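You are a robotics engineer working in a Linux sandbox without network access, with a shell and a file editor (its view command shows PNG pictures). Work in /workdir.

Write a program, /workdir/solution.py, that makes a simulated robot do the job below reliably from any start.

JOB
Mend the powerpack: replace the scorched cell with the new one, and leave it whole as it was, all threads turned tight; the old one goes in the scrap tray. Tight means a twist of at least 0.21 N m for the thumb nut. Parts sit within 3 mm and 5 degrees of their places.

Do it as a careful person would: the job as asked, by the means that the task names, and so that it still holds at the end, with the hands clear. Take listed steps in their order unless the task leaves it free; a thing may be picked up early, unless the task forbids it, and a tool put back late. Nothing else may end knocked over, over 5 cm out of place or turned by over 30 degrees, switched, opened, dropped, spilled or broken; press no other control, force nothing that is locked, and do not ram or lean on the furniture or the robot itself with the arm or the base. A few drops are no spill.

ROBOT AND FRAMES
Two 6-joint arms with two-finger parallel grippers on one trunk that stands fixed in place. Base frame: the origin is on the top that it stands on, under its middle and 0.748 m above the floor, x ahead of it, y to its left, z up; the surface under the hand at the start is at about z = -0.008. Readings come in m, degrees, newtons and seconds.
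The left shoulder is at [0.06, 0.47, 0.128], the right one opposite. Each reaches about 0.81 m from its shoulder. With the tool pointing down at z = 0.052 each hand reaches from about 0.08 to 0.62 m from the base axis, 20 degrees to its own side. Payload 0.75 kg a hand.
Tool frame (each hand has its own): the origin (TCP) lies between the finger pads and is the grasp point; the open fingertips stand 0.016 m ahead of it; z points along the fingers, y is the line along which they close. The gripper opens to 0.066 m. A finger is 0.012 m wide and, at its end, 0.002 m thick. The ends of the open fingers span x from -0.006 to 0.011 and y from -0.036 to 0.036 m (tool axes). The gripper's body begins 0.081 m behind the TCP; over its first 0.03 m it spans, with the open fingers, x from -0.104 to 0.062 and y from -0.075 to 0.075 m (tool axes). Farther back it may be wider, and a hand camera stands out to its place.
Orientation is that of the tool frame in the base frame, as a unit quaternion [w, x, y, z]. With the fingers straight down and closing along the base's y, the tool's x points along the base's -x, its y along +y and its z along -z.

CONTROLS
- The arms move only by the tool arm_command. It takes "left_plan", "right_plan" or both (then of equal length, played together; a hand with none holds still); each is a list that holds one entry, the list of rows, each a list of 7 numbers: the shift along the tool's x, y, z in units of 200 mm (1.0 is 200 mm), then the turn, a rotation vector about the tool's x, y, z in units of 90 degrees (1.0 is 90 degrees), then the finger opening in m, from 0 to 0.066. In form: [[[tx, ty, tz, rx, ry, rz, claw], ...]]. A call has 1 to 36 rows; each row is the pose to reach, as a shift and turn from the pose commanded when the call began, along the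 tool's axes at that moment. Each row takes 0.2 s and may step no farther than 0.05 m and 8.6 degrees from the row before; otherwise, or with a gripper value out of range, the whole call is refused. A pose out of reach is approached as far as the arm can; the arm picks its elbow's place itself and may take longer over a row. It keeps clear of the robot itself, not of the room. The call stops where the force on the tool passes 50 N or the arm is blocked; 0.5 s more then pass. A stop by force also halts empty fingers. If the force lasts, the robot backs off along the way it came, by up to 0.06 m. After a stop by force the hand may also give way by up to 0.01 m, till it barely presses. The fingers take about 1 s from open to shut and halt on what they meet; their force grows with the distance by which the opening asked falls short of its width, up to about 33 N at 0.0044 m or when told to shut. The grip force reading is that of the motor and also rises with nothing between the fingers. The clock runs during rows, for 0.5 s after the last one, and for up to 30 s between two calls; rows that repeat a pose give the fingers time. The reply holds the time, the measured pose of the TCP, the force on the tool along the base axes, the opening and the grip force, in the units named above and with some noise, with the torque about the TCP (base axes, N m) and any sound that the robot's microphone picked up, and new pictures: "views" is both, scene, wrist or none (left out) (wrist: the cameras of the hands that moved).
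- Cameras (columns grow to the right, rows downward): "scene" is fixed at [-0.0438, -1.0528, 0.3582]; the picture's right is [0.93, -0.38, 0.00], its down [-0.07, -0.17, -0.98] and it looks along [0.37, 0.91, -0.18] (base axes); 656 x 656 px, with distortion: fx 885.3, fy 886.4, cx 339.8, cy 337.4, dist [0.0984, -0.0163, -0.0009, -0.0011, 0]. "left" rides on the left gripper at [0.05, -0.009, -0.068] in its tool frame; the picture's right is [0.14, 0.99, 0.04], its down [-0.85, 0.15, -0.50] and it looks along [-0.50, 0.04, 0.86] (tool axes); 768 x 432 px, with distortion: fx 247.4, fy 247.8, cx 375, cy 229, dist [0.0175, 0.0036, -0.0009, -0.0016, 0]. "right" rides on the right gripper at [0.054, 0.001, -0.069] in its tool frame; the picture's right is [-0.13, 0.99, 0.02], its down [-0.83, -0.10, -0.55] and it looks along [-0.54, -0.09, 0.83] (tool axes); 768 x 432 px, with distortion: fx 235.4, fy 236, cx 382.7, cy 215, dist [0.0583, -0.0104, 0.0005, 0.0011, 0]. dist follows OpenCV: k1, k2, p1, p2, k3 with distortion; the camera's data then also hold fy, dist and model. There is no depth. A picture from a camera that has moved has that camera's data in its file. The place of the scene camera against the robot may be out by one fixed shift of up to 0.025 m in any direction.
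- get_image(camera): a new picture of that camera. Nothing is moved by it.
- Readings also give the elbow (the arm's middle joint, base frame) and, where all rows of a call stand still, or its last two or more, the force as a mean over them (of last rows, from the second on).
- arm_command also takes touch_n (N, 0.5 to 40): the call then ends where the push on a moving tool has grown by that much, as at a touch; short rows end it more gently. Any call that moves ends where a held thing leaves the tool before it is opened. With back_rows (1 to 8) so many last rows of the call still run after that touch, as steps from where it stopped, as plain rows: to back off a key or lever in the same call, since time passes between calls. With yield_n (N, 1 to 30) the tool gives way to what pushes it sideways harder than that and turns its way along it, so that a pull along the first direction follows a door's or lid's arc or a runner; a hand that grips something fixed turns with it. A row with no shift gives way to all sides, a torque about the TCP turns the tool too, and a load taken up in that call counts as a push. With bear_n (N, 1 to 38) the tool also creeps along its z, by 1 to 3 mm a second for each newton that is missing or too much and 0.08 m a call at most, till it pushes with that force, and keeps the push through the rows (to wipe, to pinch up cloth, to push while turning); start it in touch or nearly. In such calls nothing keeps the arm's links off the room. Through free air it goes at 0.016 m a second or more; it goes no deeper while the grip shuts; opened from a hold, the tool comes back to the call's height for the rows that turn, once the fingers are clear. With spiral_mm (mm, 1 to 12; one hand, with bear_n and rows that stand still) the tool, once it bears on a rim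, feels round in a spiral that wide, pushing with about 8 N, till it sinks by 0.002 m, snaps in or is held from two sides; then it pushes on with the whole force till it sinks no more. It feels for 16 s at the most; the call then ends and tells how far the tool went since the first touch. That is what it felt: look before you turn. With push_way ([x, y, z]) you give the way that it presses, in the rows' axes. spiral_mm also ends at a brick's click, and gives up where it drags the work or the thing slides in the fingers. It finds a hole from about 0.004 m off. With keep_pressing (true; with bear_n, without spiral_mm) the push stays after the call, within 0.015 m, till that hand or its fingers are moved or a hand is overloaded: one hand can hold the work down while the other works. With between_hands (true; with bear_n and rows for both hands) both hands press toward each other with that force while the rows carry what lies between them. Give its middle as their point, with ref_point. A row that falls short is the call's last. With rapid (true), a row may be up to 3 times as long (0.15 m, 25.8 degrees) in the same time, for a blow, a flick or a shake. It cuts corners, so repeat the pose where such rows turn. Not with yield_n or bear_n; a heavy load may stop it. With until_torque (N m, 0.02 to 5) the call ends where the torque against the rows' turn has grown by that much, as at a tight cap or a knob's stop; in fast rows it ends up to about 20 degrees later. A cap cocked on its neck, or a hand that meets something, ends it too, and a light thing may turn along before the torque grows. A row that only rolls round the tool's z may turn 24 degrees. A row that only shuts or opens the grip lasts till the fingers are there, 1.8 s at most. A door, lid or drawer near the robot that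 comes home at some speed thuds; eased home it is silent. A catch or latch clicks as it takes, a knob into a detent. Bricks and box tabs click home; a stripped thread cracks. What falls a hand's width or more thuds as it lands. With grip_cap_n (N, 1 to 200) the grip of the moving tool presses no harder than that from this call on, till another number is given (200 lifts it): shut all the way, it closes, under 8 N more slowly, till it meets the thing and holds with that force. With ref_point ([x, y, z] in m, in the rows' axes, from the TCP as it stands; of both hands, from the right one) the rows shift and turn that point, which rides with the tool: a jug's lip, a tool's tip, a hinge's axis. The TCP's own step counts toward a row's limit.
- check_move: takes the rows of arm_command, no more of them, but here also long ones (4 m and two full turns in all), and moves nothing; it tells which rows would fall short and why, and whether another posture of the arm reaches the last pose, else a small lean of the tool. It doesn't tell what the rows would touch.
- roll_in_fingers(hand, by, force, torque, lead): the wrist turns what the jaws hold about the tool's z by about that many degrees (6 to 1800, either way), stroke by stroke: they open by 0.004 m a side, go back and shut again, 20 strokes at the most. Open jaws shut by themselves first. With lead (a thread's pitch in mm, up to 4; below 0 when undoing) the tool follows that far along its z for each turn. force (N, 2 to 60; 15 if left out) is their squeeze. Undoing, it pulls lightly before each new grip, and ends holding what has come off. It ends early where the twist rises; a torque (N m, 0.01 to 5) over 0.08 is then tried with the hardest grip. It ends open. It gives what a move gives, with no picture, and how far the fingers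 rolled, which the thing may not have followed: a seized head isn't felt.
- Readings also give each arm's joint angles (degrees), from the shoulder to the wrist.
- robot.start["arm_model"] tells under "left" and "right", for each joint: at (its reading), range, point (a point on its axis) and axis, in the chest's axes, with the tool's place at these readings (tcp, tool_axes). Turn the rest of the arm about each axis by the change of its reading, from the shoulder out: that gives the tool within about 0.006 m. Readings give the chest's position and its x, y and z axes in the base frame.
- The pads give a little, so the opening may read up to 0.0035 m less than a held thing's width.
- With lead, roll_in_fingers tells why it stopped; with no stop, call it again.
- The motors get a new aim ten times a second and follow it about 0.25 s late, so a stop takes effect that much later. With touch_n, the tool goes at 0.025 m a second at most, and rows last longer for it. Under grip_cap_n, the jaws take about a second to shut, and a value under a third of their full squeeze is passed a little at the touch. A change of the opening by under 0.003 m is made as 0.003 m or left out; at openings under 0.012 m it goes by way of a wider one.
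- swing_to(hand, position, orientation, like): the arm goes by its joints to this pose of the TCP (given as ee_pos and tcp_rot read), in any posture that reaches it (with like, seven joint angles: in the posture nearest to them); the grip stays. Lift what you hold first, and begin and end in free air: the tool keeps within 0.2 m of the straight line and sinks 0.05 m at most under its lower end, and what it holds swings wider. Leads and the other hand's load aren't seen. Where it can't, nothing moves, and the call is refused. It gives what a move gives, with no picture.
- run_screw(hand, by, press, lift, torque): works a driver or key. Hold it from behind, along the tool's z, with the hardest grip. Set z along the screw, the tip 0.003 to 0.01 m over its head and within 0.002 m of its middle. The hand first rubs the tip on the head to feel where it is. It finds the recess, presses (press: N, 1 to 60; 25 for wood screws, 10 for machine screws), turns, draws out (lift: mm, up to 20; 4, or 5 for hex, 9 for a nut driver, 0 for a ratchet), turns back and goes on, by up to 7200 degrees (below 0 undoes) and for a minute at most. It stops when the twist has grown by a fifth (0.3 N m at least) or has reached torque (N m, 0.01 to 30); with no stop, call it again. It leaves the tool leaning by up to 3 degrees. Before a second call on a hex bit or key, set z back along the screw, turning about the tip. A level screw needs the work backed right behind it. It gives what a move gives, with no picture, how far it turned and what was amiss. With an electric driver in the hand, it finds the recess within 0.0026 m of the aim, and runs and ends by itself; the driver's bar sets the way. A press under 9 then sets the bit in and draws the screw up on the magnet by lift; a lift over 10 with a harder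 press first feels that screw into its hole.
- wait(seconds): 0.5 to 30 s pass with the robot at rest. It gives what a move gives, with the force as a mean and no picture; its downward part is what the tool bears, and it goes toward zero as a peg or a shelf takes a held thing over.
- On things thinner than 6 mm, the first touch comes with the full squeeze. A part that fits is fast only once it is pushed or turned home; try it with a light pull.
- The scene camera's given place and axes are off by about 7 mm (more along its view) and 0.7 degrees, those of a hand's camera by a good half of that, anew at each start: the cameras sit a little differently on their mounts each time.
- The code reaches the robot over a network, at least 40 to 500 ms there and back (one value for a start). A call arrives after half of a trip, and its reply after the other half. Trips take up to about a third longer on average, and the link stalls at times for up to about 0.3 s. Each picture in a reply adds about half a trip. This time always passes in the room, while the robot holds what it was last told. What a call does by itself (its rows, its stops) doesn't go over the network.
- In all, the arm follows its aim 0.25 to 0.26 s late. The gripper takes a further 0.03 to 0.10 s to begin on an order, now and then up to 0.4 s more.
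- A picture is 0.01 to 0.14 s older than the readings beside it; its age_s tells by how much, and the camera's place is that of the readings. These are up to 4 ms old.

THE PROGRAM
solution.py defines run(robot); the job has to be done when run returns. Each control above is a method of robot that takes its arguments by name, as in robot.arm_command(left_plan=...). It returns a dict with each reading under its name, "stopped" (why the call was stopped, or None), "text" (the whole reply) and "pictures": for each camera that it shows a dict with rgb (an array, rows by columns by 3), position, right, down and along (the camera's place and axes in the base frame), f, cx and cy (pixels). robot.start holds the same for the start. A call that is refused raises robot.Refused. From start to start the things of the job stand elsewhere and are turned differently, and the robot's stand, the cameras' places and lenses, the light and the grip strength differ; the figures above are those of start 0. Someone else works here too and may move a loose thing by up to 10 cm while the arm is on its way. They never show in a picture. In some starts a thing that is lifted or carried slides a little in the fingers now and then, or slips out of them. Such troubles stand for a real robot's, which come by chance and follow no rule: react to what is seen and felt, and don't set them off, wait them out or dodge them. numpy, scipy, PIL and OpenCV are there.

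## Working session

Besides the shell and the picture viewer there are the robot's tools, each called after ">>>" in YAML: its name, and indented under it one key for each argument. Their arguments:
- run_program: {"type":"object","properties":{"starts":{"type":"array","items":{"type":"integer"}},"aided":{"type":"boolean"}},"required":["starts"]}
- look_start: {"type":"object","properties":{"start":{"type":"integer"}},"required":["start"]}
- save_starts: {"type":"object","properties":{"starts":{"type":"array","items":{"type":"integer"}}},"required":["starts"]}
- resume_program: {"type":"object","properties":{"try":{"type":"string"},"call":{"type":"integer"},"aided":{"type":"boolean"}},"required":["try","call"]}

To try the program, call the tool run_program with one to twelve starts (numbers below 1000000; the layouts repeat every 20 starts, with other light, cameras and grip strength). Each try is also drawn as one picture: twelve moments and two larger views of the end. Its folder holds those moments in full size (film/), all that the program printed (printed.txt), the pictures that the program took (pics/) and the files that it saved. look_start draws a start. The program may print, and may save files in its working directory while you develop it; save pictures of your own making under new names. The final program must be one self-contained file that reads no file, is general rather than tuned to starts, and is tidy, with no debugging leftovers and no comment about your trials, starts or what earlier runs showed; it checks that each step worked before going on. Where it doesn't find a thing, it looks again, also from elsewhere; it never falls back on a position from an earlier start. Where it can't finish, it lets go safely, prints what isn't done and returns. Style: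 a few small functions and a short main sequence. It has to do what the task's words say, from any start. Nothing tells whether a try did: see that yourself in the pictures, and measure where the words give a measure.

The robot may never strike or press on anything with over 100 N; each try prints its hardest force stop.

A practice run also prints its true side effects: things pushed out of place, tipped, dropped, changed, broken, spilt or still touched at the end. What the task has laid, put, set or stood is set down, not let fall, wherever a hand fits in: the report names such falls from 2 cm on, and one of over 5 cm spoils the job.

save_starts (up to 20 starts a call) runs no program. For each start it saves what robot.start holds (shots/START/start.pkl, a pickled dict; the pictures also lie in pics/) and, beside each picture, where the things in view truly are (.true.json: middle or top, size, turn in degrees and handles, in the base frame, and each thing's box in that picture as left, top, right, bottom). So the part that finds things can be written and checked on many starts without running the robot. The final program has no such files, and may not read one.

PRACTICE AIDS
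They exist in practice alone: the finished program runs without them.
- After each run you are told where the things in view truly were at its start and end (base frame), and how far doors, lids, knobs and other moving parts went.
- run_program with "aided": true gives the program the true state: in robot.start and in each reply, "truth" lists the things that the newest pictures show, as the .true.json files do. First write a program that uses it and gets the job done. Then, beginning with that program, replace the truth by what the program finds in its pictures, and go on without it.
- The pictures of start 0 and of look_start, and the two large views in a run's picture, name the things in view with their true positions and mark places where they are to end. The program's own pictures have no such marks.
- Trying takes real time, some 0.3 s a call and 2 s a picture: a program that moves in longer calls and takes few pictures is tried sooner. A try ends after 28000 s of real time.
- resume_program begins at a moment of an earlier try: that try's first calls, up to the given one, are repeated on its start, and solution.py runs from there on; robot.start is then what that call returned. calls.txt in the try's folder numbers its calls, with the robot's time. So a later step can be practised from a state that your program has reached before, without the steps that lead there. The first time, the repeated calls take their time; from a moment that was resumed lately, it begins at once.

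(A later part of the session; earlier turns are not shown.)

View /tmp/scene_a.png

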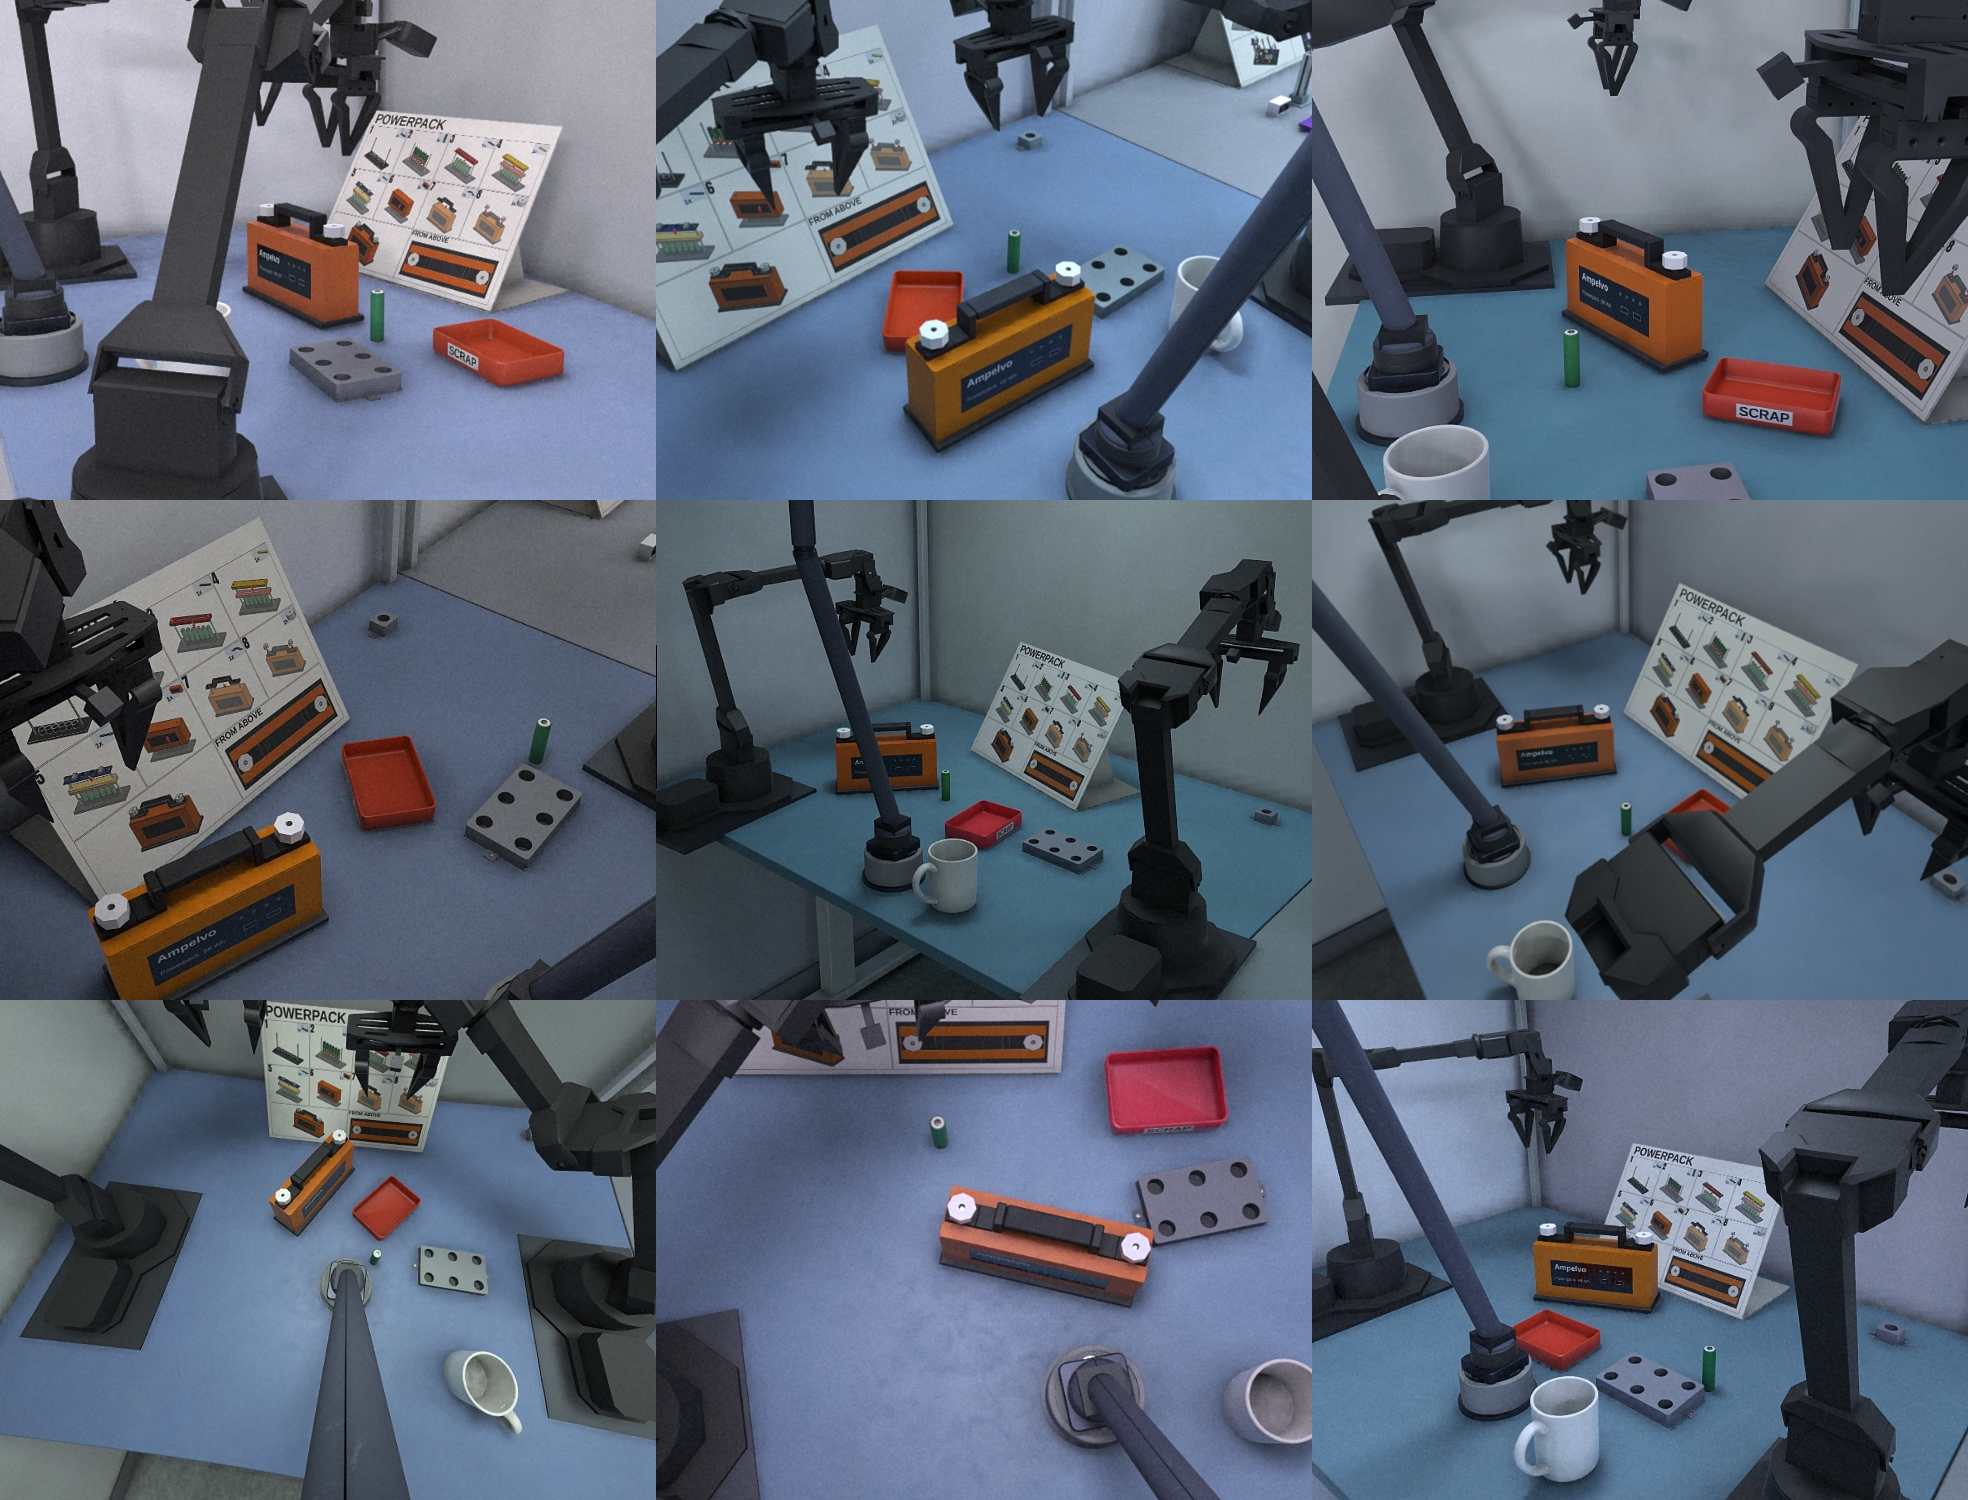

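View /tmp/scene_b.png

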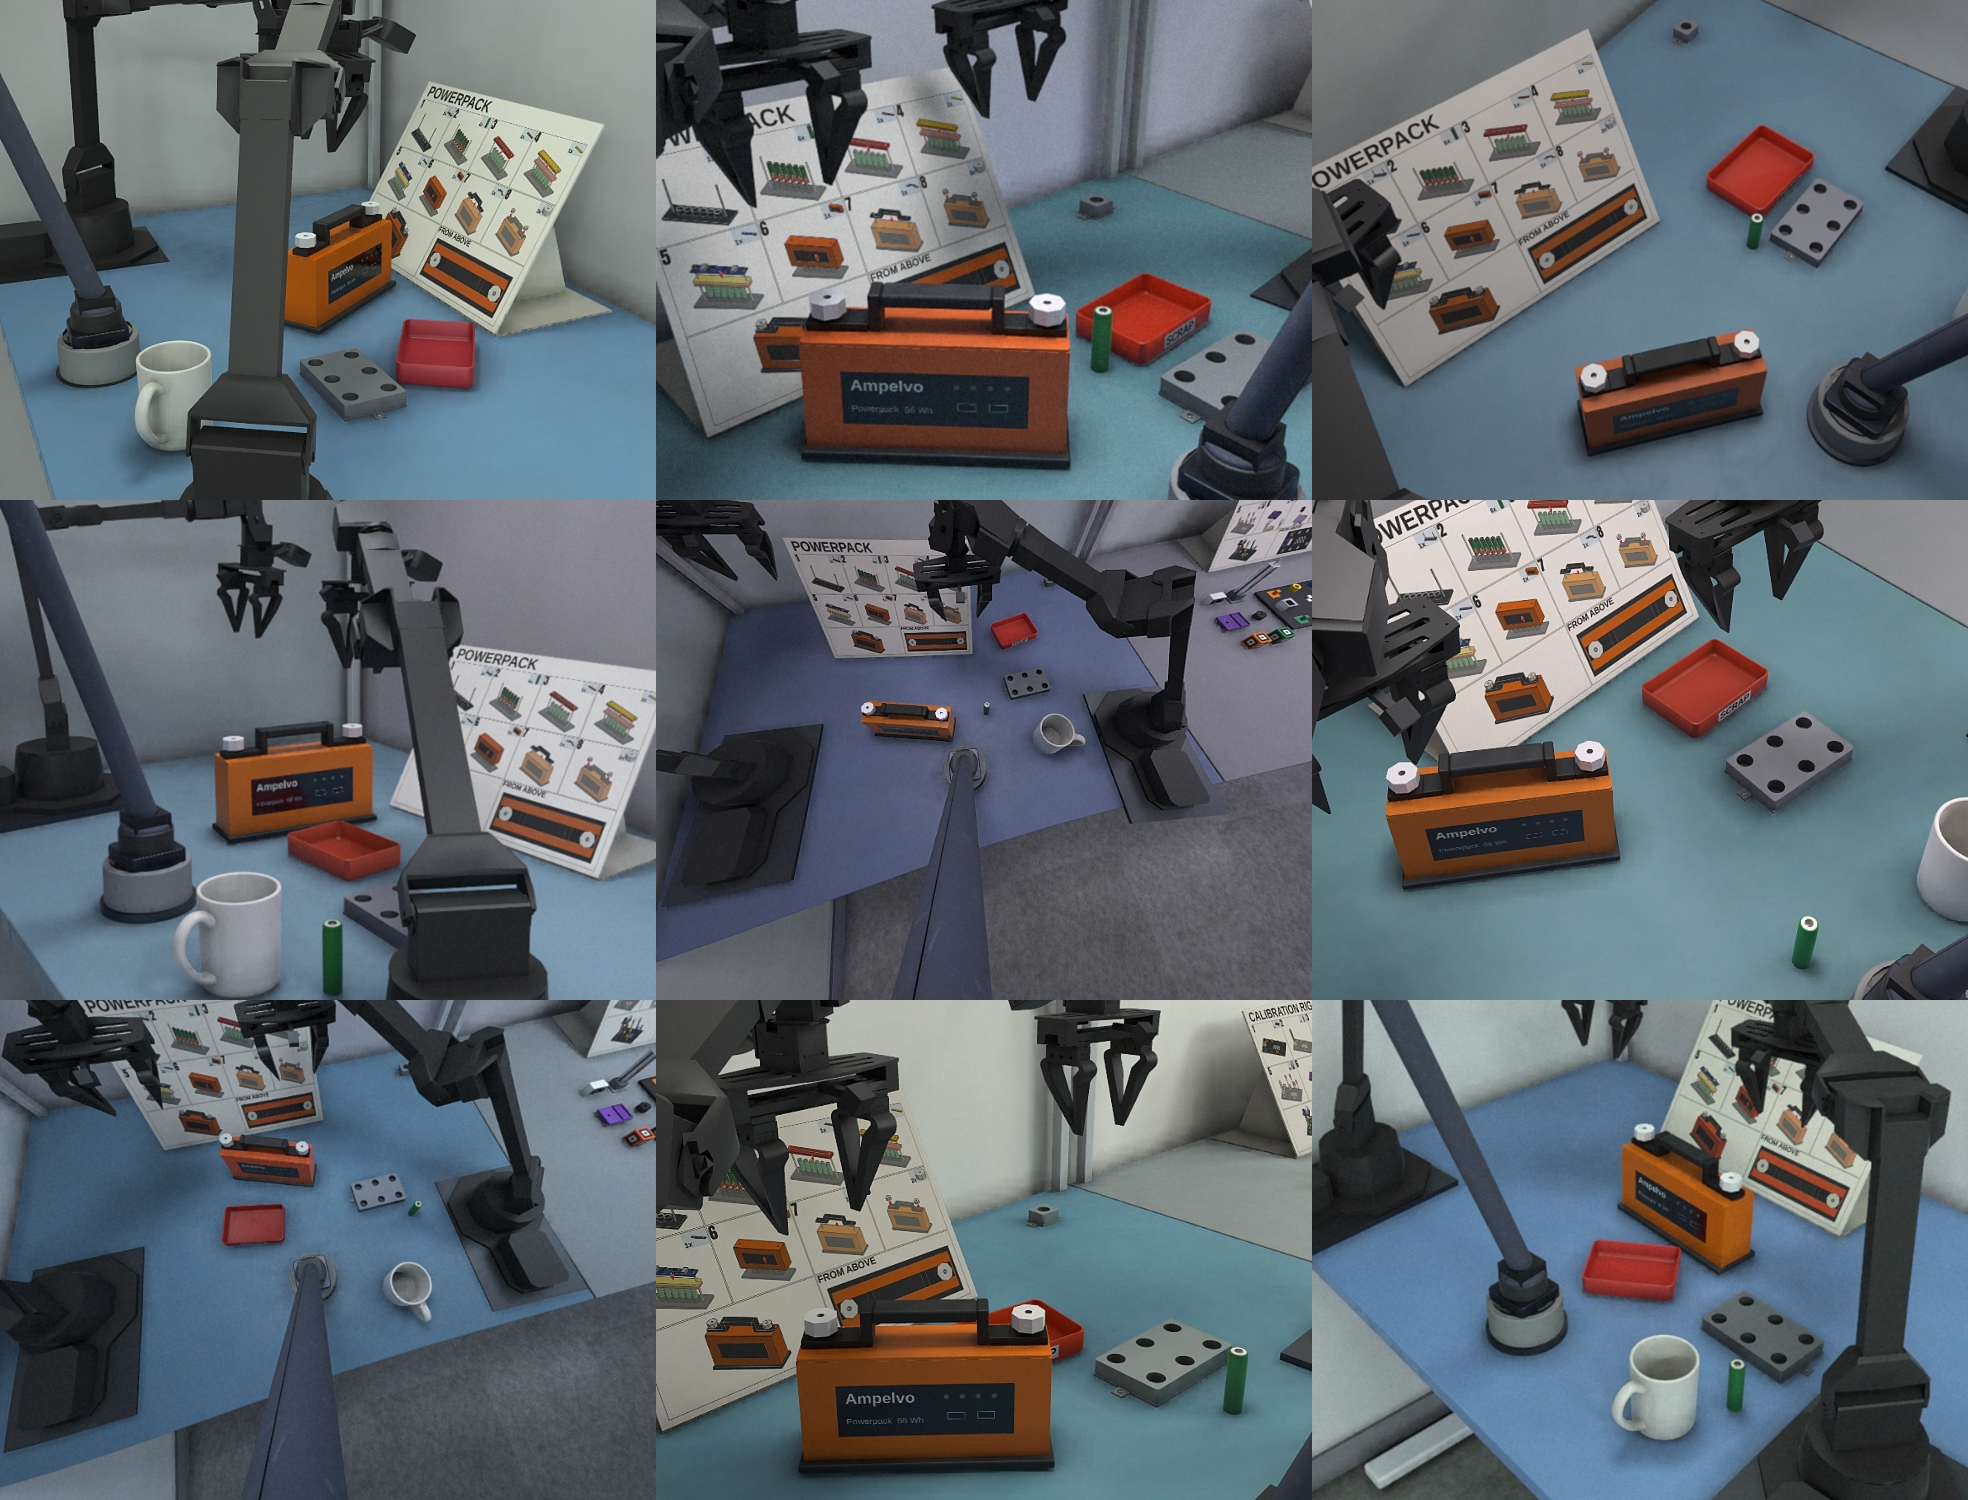

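```bash
cd /workdir && python3 -c "
import json,pickle
import numpy as np
for i in range(20):
    T={}
    L=[]
    for c in ('scene','left','right'):
        for t in json.load(open(f'shots/{i}/pics/000_{c}.true.json'))['things']:
            k=(t['name'],tuple(t.get('centre',t.get('top'))))
            T[k]=t
    d=pickle.load(open(f'shots/{i}/start.pkl','rb'))
    print('---',i,'cam',d['pictures']['scene']['position'],d['pictures']['scene']['f'],d['pictures']['scene']['rgb'].shape,'L',d['left_ee_pos'],'R',d['right_ee_pos'], d['arm_model']['left']['point'][1],d['chest position'])
    for k,t in sorted(T.items()):
        if k[0] in ('pack scrap','carrying handle','pack hood') and i>1: continue
        print('   ',k[0],k[1],t['size'],t['yaw'],t.get('foot_top_z'))
"
```

```text
--- 0 cam [-0.0438 -1.0528  0.3582] 885.3 (656, 656, 3) L [0.3489, 0.2916, 0.2542] R [0.3478, -0.0685, 0.2522] [0.06, 0.47, 0.0] [0.0, -0.0, 0.1281]
    carrying handle (0.36, 0.121, 0.118) [0.208, 0.024, 0.034] -78.0 [0.101, 0.135]
    cell (0.404, -0.053, 0.024) [0.018, 0.018, 0.065] 66.0 [-0.008, 0.057]
    leaflet (0.62, 0.21, 0.118) [0.402, 0.184, 0.254] -72.0 [-0.008, 0.245]
    mug (0.134, -0.137, 0.039) [0.116, 0.078, 0.095] 141.0 [-0.008, 0.087]
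    pack hood (0.36, 0.121, 0.051) [0.212, 0.056, 0.099] -78.0 [0.002, 0.101]
    pack scrap (0.503, -0.176, -0.005) [0.134, 0.089] -84.0 None
    powerpack base (0.36, 0.121, 0.056) [0.22, 0.072, 0.13] -78.0 [-0.008, 0.121]
    scrap tray (0.503, -0.176, 0.006) [0.14, 0.095, 0.029] -84.0 [-0.008, 0.021]
    thumb nut (0.341, 0.207, 0.117) [0.029, 0.029, 0.017] -78.0 [0.109, 0.126]
    thumb nut (0.379, 0.035, 0.117) [0.029, 0.029, 0.017] -78.0 [0.109, 0.126]
--- 1 cam [-0.3194  0.4136  0.634 ] 737.6 (656, 656, 3) L [0.3074, 0.177, 0.2587] R [0.337, -0.1101, 0.2563] [0.06, 0.47, 0.0] [0.0, 0.0002, 0.1281]
    carrying handle (0.177, 0.019, 0.122) [0.215, 0.025, 0.035] -90.0 [0.105, 0.14]
    cell (0.354, -0.132, 0.026) [0.019, 0.019, 0.067] -136.0 [-0.008, 0.059]
    leaflet (0.562, 0.119, 0.135) [0.454, 0.208, 0.287] -80.0 [-0.008, 0.279]
    mug (0.096, -0.243, 0.04) [0.116, 0.078, 0.095] 159.0 [-0.008, 0.087]
    pack hood (0.177, 0.019, 0.053) [0.219, 0.058, 0.102] -90.0 [0.002, 0.105]
    pack scrap (0.336, 0.028, -0.004) [0.13, 0.091] -36.0 None
    powerpack base (0.177, 0.019, 0.059) [0.227, 0.074, 0.134] -90.0 [-0.008, 0.126]
    scrap tray (0.336, 0.028, 0.006) [0.136, 0.097, 0.029] -36.0 [-0.008, 0.021]
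    thumb nut (0.176, 0.11, 0.123) [0.03, 0.03, 0.018] -88.0 [0.114, 0.131]
    thumb nut (0.177, -0.072, 0.122) [0.03, 0.03, 0.018] 115.0 [0.113, 0.131]
--- 2 cam [ 0.1218 -0.8561  0.4509] 867.9 (656, 656, 3) L [0.2596, 0.3664, 0.2996] R [0.3001, -0.4699, 0.3257] [0.06, 0.47, 0.0] [0.0001, -0.0, 0.128]
    cell (0.174, 0.049, 0.026) [0.018, 0.018, 0.066] -28.0 [-0.007, 0.059]
    powerpack base (0.257, 0.17, 0.059) [0.224, 0.073, 0.132] -61.0 [-0.007, 0.125]
    thumb nut (0.214, 0.249, 0.122) [0.029, 0.029, 0.017] 93.0 [0.114, 0.131]
    thumb nut (0.301, 0.092, 0.121) [0.029, 0.029, 0.017] -61.0 [0.112, 0.129]
--- 3 cam [-0.1375  0.3643  0.715 ] 771.2 (656, 656, 3) L [0.2746, 0.2238, 0.3303] R [0.2999, -0.47, 0.3256] [0.06, 0.47, 0.0] [0.0, -0.0001, 0.1281]
    cell (0.22, -0.336, 0.024) [0.019, 0.019, 0.068] 164.0 [-0.01, 0.058]
    leaflet (0.521, 0.004, 0.123) [0.42, 0.193, 0.265] -84.0 [-0.01, 0.256]
    powerpack base (0.294, 0.137, 0.058) [0.229, 0.075, 0.135] -103.0 [-0.01, 0.125]
    thumb nut (0.273, 0.048, 0.121) [0.03, 0.03, 0.018] -126.0 [0.113, 0.13]
    thumb nut (0.314, 0.227, 0.121) [0.03, 0.03, 0.018] -103.0 [0.112, 0.129]
--- 4 cam [-1.0013 -0.9182  0.7609] 876.6 (656, 656, 3) L [0.3531, 0.3862, 0.2537] R [0.3001, -0.4701, 0.3261] [0.06, 0.47, 0.0] [0.0001, -0.0001, 0.128]
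    cell (0.297, 0.119, 0.025) [0.018, 0.018, 0.064] 135.0 [-0.007, 0.057]
    powerpack base (0.278, 0.263, 0.057) [0.216, 0.071, 0.128] -46.0 [-0.007, 0.12]
    thumb nut (0.218, 0.325, 0.117) [0.029, 0.029, 0.017] 148.0 [0.108, 0.125]
    thumb nut (0.338, 0.2, 0.116) [0.029, 0.029, 0.017] -46.0 [0.108, 0.125]
--- 5 cam [-0.1268 -0.6681  0.7608] 578.1 (656, 656, 3) L [0.3482, 0.3693, 0.2938] R [0.3004, -0.4696, 0.3258] [0.06, 0.47, 0.0] [0.0, 0.0, 0.1281]
    cell (0.219, -0.055, 0.03) [0.019, 0.019, 0.067] 176.0 [-0.004, 0.064]
    leaflet (0.529, 0.058, 0.136) [0.443, 0.203, 0.28] -82.0 [-0.004, 0.276]
    powerpack base (0.187, 0.163, 0.063) [0.228, 0.075, 0.134] -20.0 [-0.004, 0.131]
    thumb nut (0.102, 0.195, 0.126) [0.03, 0.03, 0.018] -20.0 [0.117, 0.135]
    thumb nut (0.273, 0.131, 0.128) [0.03, 0.03, 0.018] -80.0 [0.119, 0.137]
--- 6 cam [-0.0843  0.0105  0.6172] 290.2 (656, 656, 3) L [0.2796, 0.2187, 0.3273] R [0.2892, -0.0229, 0.2589] [0.06, 0.47, 0.0] [0.0002, -0.0001, 0.1281]
    cell (0.061, -0.053, 0.03) [0.018, 0.018, 0.065] 154.0 [-0.003, 0.063]
    leaflet (0.444, 0.046, 0.123) [0.398, 0.183, 0.252] -89.0 [-0.003, 0.249]
    powerpack base (0.205, 0.097, 0.063) [0.221, 0.072, 0.13] -30.0 [-0.003, 0.128]
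    scrap tray (0.184, -0.071, 0.012) [0.137, 0.093, 0.03] 141.0 [-0.003, 0.027]
    thumb nut (0.128, 0.14, 0.125) [0.029, 0.029, 0.017] 70.0 [0.116, 0.133]
    thumb nut (0.282, 0.053, 0.123) [0.029, 0.029, 0.017] -30.0 [0.115, 0.132]
--- 7 cam [-0.0519  0.1117  0.9797] 888.3 (656, 656, 3) L [0.3228, 0.1481, 0.2855] R [0.3265, -0.1386, 0.2575] [0.06, 0.47, 0.0] [0.0, -0.0001, 0.1279]
    cell (0.318, 0.108, 0.029) [0.018, 0.018, 0.065] -150.0 [-0.003, 0.061]
    leaflet (0.501, 0.13, 0.122) [0.396, 0.182, 0.25] -101.0 [-0.003, 0.247]
    mug (-0.049, -0.189, 0.044) [0.116, 0.078, 0.095] -112.0 [-0.003, 0.092]
    powerpack base (0.162, 0.022, 0.061) [0.218, 0.071, 0.129] -114.0 [-0.003, 0.125]
    scrap tray (0.324, -0.158, 0.011) [0.131, 0.094, 0.029] -97.0 [-0.003, 0.026]
    thumb nut (0.126, -0.058, 0.122) [0.029, 0.029, 0.017] 68.0 [0.113, 0.13]
    thumb nut (0.198, 0.101, 0.123) [0.029, 0.029, 0.017] -108.0 [0.115, 0.132]
--- 8 cam [-0.4242 -0.6363  0.5222] 586.3 (656, 656, 3) L [0.3663, 0.3105, 0.2644] R [0.3003, -0.4697, 0.3261] [0.06, 0.47, 0.0] [0.0, 0.0001, 0.1279]
    cell (0.202, -0.23, 0.028) [0.019, 0.019, 0.07] 117.0 [-0.006, 0.063]
    leaflet (0.506, 0.027, 0.118) [0.394, 0.181, 0.249] -92.0 [-0.006, 0.243]
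    powerpack base (0.308, 0.099, 0.063) [0.235, 0.077, 0.139] -65.0 [-0.006, 0.132]
    scrap tray (0.141, 0.039, 0.008) [0.133, 0.098, 0.028] 92.0 [-0.006, 0.022]
    thumb nut (0.269, 0.184, 0.128) [0.031, 0.031, 0.018] -139.0 [0.119, 0.138]
    thumb nut (0.348, 0.013, 0.129) [0.031, 0.031, 0.018] -85.0 [0.119, 0.138]
--- 9 cam [-0.1092 -1.0768  0.5094] 894.2 (656, 656, 3) L [0.2999, 0.1891, 0.2627] R [0.2772, -0.0885, 0.2994] [0.06, 0.47, 0.0] [0.0001, 0.0001, 0.1279]
    leaflet (0.604, 0.111, 0.141) [0.448, 0.205, 0.283] -87.0 [0.0, 0.282]
    mug (0.043, -0.214, 0.047) [0.116, 0.078, 0.095] -131.0 [0.0, 0.095]
    powerpack base (0.363, 0.071, 0.065) [0.222, 0.073, 0.131] -145.0 [0.0, 0.13]
    scrap tray (0.404, -0.156, 0.015) [0.138, 0.096, 0.03] -121.0 [0.0, 0.029]
    thumb nut (0.291, 0.02, 0.126) [0.029, 0.029, 0.017] -145.0 [0.117, 0.135]
    thumb nut (0.436, 0.122, 0.128) [0.029, 0.029, 0.017] 170.0 [0.119, 0.137]
--- 10 cam [-0.2144  0.5303  0.5053] 867.9 (656, 656, 3) L [0.3104, 0.1713, 0.2682] R [0.337, -0.1089, 0.2678] [0.06, 0.47, 0.0] [0.0002, 0.0, 0.1282]
    cell (0.209, -0.116, 0.032) [0.019, 0.019, 0.07] 169.0 [-0.003, 0.067]
    leaflet (0.468, 0.008, 0.125) [0.405, 0.185, 0.256] -97.0 [-0.003, 0.252]
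    powerpack base (0.252, 0.075, 0.067) [0.237, 0.077, 0.139] -140.0 [-0.003, 0.136]
    scrap tray (0.22, -0.213, 0.012) [0.135, 0.094, 0.03] -92.0 [-0.003, 0.026]
    thumb nut (0.179, 0.014, 0.132) [0.031, 0.031, 0.018] -140.0 [0.123, 0.141]
    thumb nut (0.324, 0.136, 0.132) [0.031, 0.031, 0.018] -140.0 [0.123, 0.141]
--- 11 cam [-0.0806  0.4331  0.8659] 802.0 (656, 656, 3) L [0.35, 0.3508, 0.2993] R [0.3952, -0.4695, 0.2039] [0.06, 0.47, 0.0] [0.0001, 0.0, 0.1279]
    cell (0.236, -0.13, 0.023) [0.017, 0.017, 0.062] 9.0 [-0.008, 0.054]
    leaflet (0.484, 0.096, 0.116) [0.392, 0.18, 0.248] -101.0 [-0.008, 0.24]
    powerpack base (0.173, 0.128, 0.054) [0.209, 0.068, 0.123] -126.0 [-0.008, 0.115]
    scrap tray (0.299, -0.233, 0.007) [0.136, 0.099, 0.029] -91.0 [-0.008, 0.021]
    thumb nut (0.124, 0.061, 0.111) [0.028, 0.028, 0.016] -126.0 [0.103, 0.119]
    thumb nut (0.223, 0.195, 0.113) [0.028, 0.028, 0.016] 4.0 [0.104, 0.121]
--- 12 cam [-0.3995 -0.9482  0.4125] 912.2 (656, 656, 3) L [0.3631, 0.3833, 0.2607] R [0.2898, -0.0231, 0.2575] [0.06, 0.47, 0.0] [0.0001, 0.0001, 0.128]
    cell (0.054, -0.295, 0.025) [0.019, 0.019, 0.069] -134.0 [-0.01, 0.059]
    leaflet (0.557, -0.067, 0.114) [0.39, 0.179, 0.247] -88.0 [-0.01, 0.237]
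    mug (-0.023, -0.229, 0.038) [0.116, 0.078, 0.095] -170.0 [-0.01, 0.085]
    powerpack base (0.292, 0.136, 0.059) [0.233, 0.076, 0.137] -10.0 [-0.01, 0.128]
    scrap tray (0.265, -0.021, 0.005) [0.132, 0.095, 0.029] 93.0 [-0.01, 0.02]
    thumb nut (0.2, 0.152, 0.123) [0.031, 0.031, 0.018] -10.0 [0.114, 0.132]
    thumb nut (0.384, 0.12, 0.123) [0.031, 0.031, 0.018] -10.0 [0.114, 0.132]
--- 13 cam [-0.0862 -0.0099  0.6158] 238.1 (656, 656, 3) L [0.3846, 0.3594, 0.2806] R [0.2887, -0.0314, 0.2443] [0.06, 0.47, 0.0] [-0.0001, 0.0002, 0.1281]
    cell (0.145, -0.073, 0.022) [0.017, 0.017, 0.061] 95.0 [-0.008, 0.053]
    leaflet (0.456, 0.143, 0.123) [0.416, 0.191, 0.263] -94.0 [-0.008, 0.254]
    mug (0.042, -0.241, 0.039) [0.116, 0.078, 0.095] -113.0 [-0.008, 0.087]
    powerpack base (0.128, 0.121, 0.053) [0.208, 0.068, 0.122] -102.0 [-0.008, 0.114]
    scrap tray (0.412, -0.201, 0.006) [0.13, 0.093, 0.028] -74.0 [-0.008, 0.02]
    thumb nut (0.111, 0.04, 0.11) [0.027, 0.027, 0.016] -102.0 [0.102, 0.118]
    thumb nut (0.145, 0.203, 0.11) [0.027, 0.027, 0.016] -102.0 [0.102, 0.118]
--- 14 cam [-0.1099  0.4065  0.7252] 854.7 (656, 656, 3) L [0.3217, 0.2686, 0.2842] R [0.2815, -0.072, 0.2804] [0.06, 0.47, 0.0] [-0.0003, -0.0001, 0.128]
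    cell (0.109, 0.007, 0.028) [0.018, 0.018, 0.064] -130.0 [-0.004, 0.061]
    leaflet (0.616, -0.078, 0.125) [0.407, 0.187, 0.257] -85.0 [-0.004, 0.254]
    mug (0.041, -0.177, 0.044) [0.116, 0.078, 0.095] -148.0 [-0.004, 0.091]
    powerpack base (0.397, 0.13, 0.06) [0.218, 0.071, 0.128] -124.0 [-0.004, 0.125]
    scrap tray (0.427, -0.186, 0.01) [0.138, 0.097, 0.028] -88.0 [-0.004, 0.024]
    thumb nut (0.349, 0.057, 0.12) [0.029, 0.029, 0.017] -124.0 [0.112, 0.129]
    thumb nut (0.446, 0.202, 0.121) [0.029, 0.029, 0.017] 27.0 [0.112, 0.129]
--- 15 cam [-0.0936 -0.0164  0.6116] 265.2 (656, 656, 3) L [0.2908, 0.2027, 0.2851] R [0.3503, -0.0547, 0.2518] [0.06, 0.47, 0.0] [-0.0, -0.0001, 0.1281]
    cell (0.099, -0.273, 0.028) [0.017, 0.017, 0.062] -74.0 [-0.004, 0.059]
    leaflet (0.53, 0.097, 0.134) [0.435, 0.199, 0.275] -89.0 [-0.004, 0.271]
    powerpack base (0.297, 0.04, 0.059) [0.212, 0.069, 0.125] -110.0 [-0.004, 0.121]
    scrap tray (0.156, 0.11, 0.01) [0.14, 0.094, 0.028] -100.0 [-0.004, 0.024]
    thumb nut (0.268, -0.04, 0.118) [0.028, 0.028, 0.016] 139.0 [0.11, 0.127]
    thumb nut (0.325, 0.12, 0.119) [0.028, 0.028, 0.016] -79.0 [0.111, 0.127]
--- 16 cam [-0.1613  0.4501  0.4721] 878.0 (656, 656, 3) L [0.3418, 0.0952, 0.2539] R [0.3385, -0.2463, 0.2545] [0.06, 0.47, 0.0] [-0.0, 0.0001, 0.1279]
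    cell (0.157, -0.241, 0.025) [0.018, 0.018, 0.066] -138.0 [-0.008, 0.058]
    leaflet (0.605, -0.048, 0.118) [0.4, 0.184, 0.253] -93.0 [-0.008, 0.245]
    powerpack base (0.328, 0.003, 0.057) [0.223, 0.073, 0.131] -135.0 [-0.008, 0.123]
    scrap tray (0.388, -0.176, 0.006) [0.14, 0.093, 0.028] -103.0 [-0.008, 0.02]
    thumb nut (0.265, -0.06, 0.12) [0.029, 0.029, 0.017] -171.0 [0.111, 0.128]
    thumb nut (0.391, 0.066, 0.12) [0.029, 0.029, 0.017] 166.0 [0.111, 0.128]
--- 17 cam [-0.5671 -0.7326  0.7909] 894.2 (656, 656, 3) L [0.3172, 0.1591, 0.2613] R [0.3121, -0.1664, 0.2613] [0.06, 0.47, 0.0] [0.0, 0.0, 0.128]
    cell (0.073, -0.294, 0.025) [0.019, 0.019, 0.07] 7.0 [-0.01, 0.06]
    leaflet (0.579, -0.003, 0.121) [0.413, 0.19, 0.261] -96.0 [-0.01, 0.252]
    mug (-0.016, -0.24, 0.038) [0.116, 0.078, 0.095] 174.0 [-0.01, 0.085]
    powerpack base (0.316, -0.011, 0.06) [0.237, 0.078, 0.14] -98.0 [-0.01, 0.13]
    scrap tray (0.177, -0.03, 0.005) [0.131, 0.098, 0.029] 123.0 [-0.01, 0.019]
    thumb nut (0.303, -0.104, 0.125) [0.031, 0.031, 0.018] -98.0 [0.116, 0.134]
    thumb nut (0.328, 0.083, 0.127) [0.031, 0.031, 0.018] 132.0 [0.118, 0.136]
--- 18 cam [-0.2884 -0.5783  0.3614] 738.4 (656, 656, 3) L [0.297, 0.1945, 0.2579] R [0.2773, -0.0842, 0.2769] [0.06, 0.47, 0.0] [0.0, 0.0, 0.128]
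    cell (0.146, -0.199, 0.03) [0.018, 0.018, 0.064] 156.0 [-0.002, 0.062]
    leaflet (0.591, 0.076, 0.134) [0.43, 0.197, 0.272] -87.0 [-0.002, 0.27]
    mug (0.024, -0.163, 0.046) [0.116, 0.078, 0.095] -138.0 [-0.002, 0.093]
    powerpack base (0.243, 0.078, 0.062) [0.217, 0.071, 0.128] -30.0 [-0.002, 0.126]
    scrap tray (0.422, -0.133, 0.012) [0.139, 0.098, 0.029] -58.0 [-0.002, 0.027]
    thumb nut (0.168, 0.121, 0.122) [0.029, 0.029, 0.017] -158.0 [0.114, 0.131]
    thumb nut (0.319, 0.035, 0.122) [0.029, 0.029, 0.017] -30.0 [0.113, 0.13]
--- 19 cam [-0.0661  0.0048  0.6336] 333.5 (656, 656, 3) L [0.2987, 0.1916, 0.2597] R [0.2803, -0.0767, 0.2783] [0.06, 0.47, 0.0] [-0.0, 0.0, 0.1281]
    cell (0.295, 0.086, 0.032) [0.018, 0.018, 0.064] 145.0 [0.0, 0.064]
    leaflet (0.624, -0.061, 0.14) [0.443, 0.203, 0.28] -94.0 [0.0, 0.28]
    mug (0.095, -0.23, 0.047) [0.116, 0.078, 0.095] 149.0 [0.0, 0.095]
    powerpack base (0.405, 0.089, 0.063) [0.216, 0.071, 0.127] -130.0 [0.0, 0.127]
    scrap tray (0.403, -0.188, 0.015) [0.132, 0.094, 0.03] -65.0 [0.0, 0.03]
    thumb nut (0.35, 0.022, 0.124) [0.028, 0.028, 0.017] 157.0 [0.115, 0.132]
    thumb nut (0.46, 0.155, 0.125) [0.028, 0.028, 0.017] -138.0 [0.116, 0.133]
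```

```bash
cd /workdir && python3 -c "
from PIL import Image
a=Image.open('shots/10/pics/000_scene.png').crop((0,170,420,600)).resize((1260,1290),Image.LANCZOS);a.save('/tmp/l1.png')
W=Image.new('RGB',(768*2,432*5))
for j in range(5):
    W.paste(Image.open(f'shots/{j+1}/pics/000_left.png').rotate(180),(0,j*432))
    W.paste(Image.open(f'shots/{j+1}/pics/000_right.png').rotate(180),(768,j*432))
W.save('/tmp/l2.png')
"; python3 -c "import cv2,scipy,numpy;print(cv2.__version__,scipy.__version__,numpy.__version__)"; python3 -c "import matplotlib"; python3 -c "import torch"; free -g; which gcc
```

```text
4.12.0 1.16.1 2.3.5
               total        used        free      shared  buff/cache   available
Mem:               3           0           3           0           0           3
Swap:              0           0           0Traceback (most recent call last):
  File "<string>", line 1, in <module>
    import matplotlib
ModuleNotFoundError: No module named 'matplotlib'
Traceback (most recent call last):
  File "<string>", line 1, in <module>
    import torch
ModuleNotFoundError: No module named 'torch'
which: no gcc in (/usr/local/sbin:/usr/local/bin:/usr/sbin:/usr/bin:/sbin:/bin)
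```

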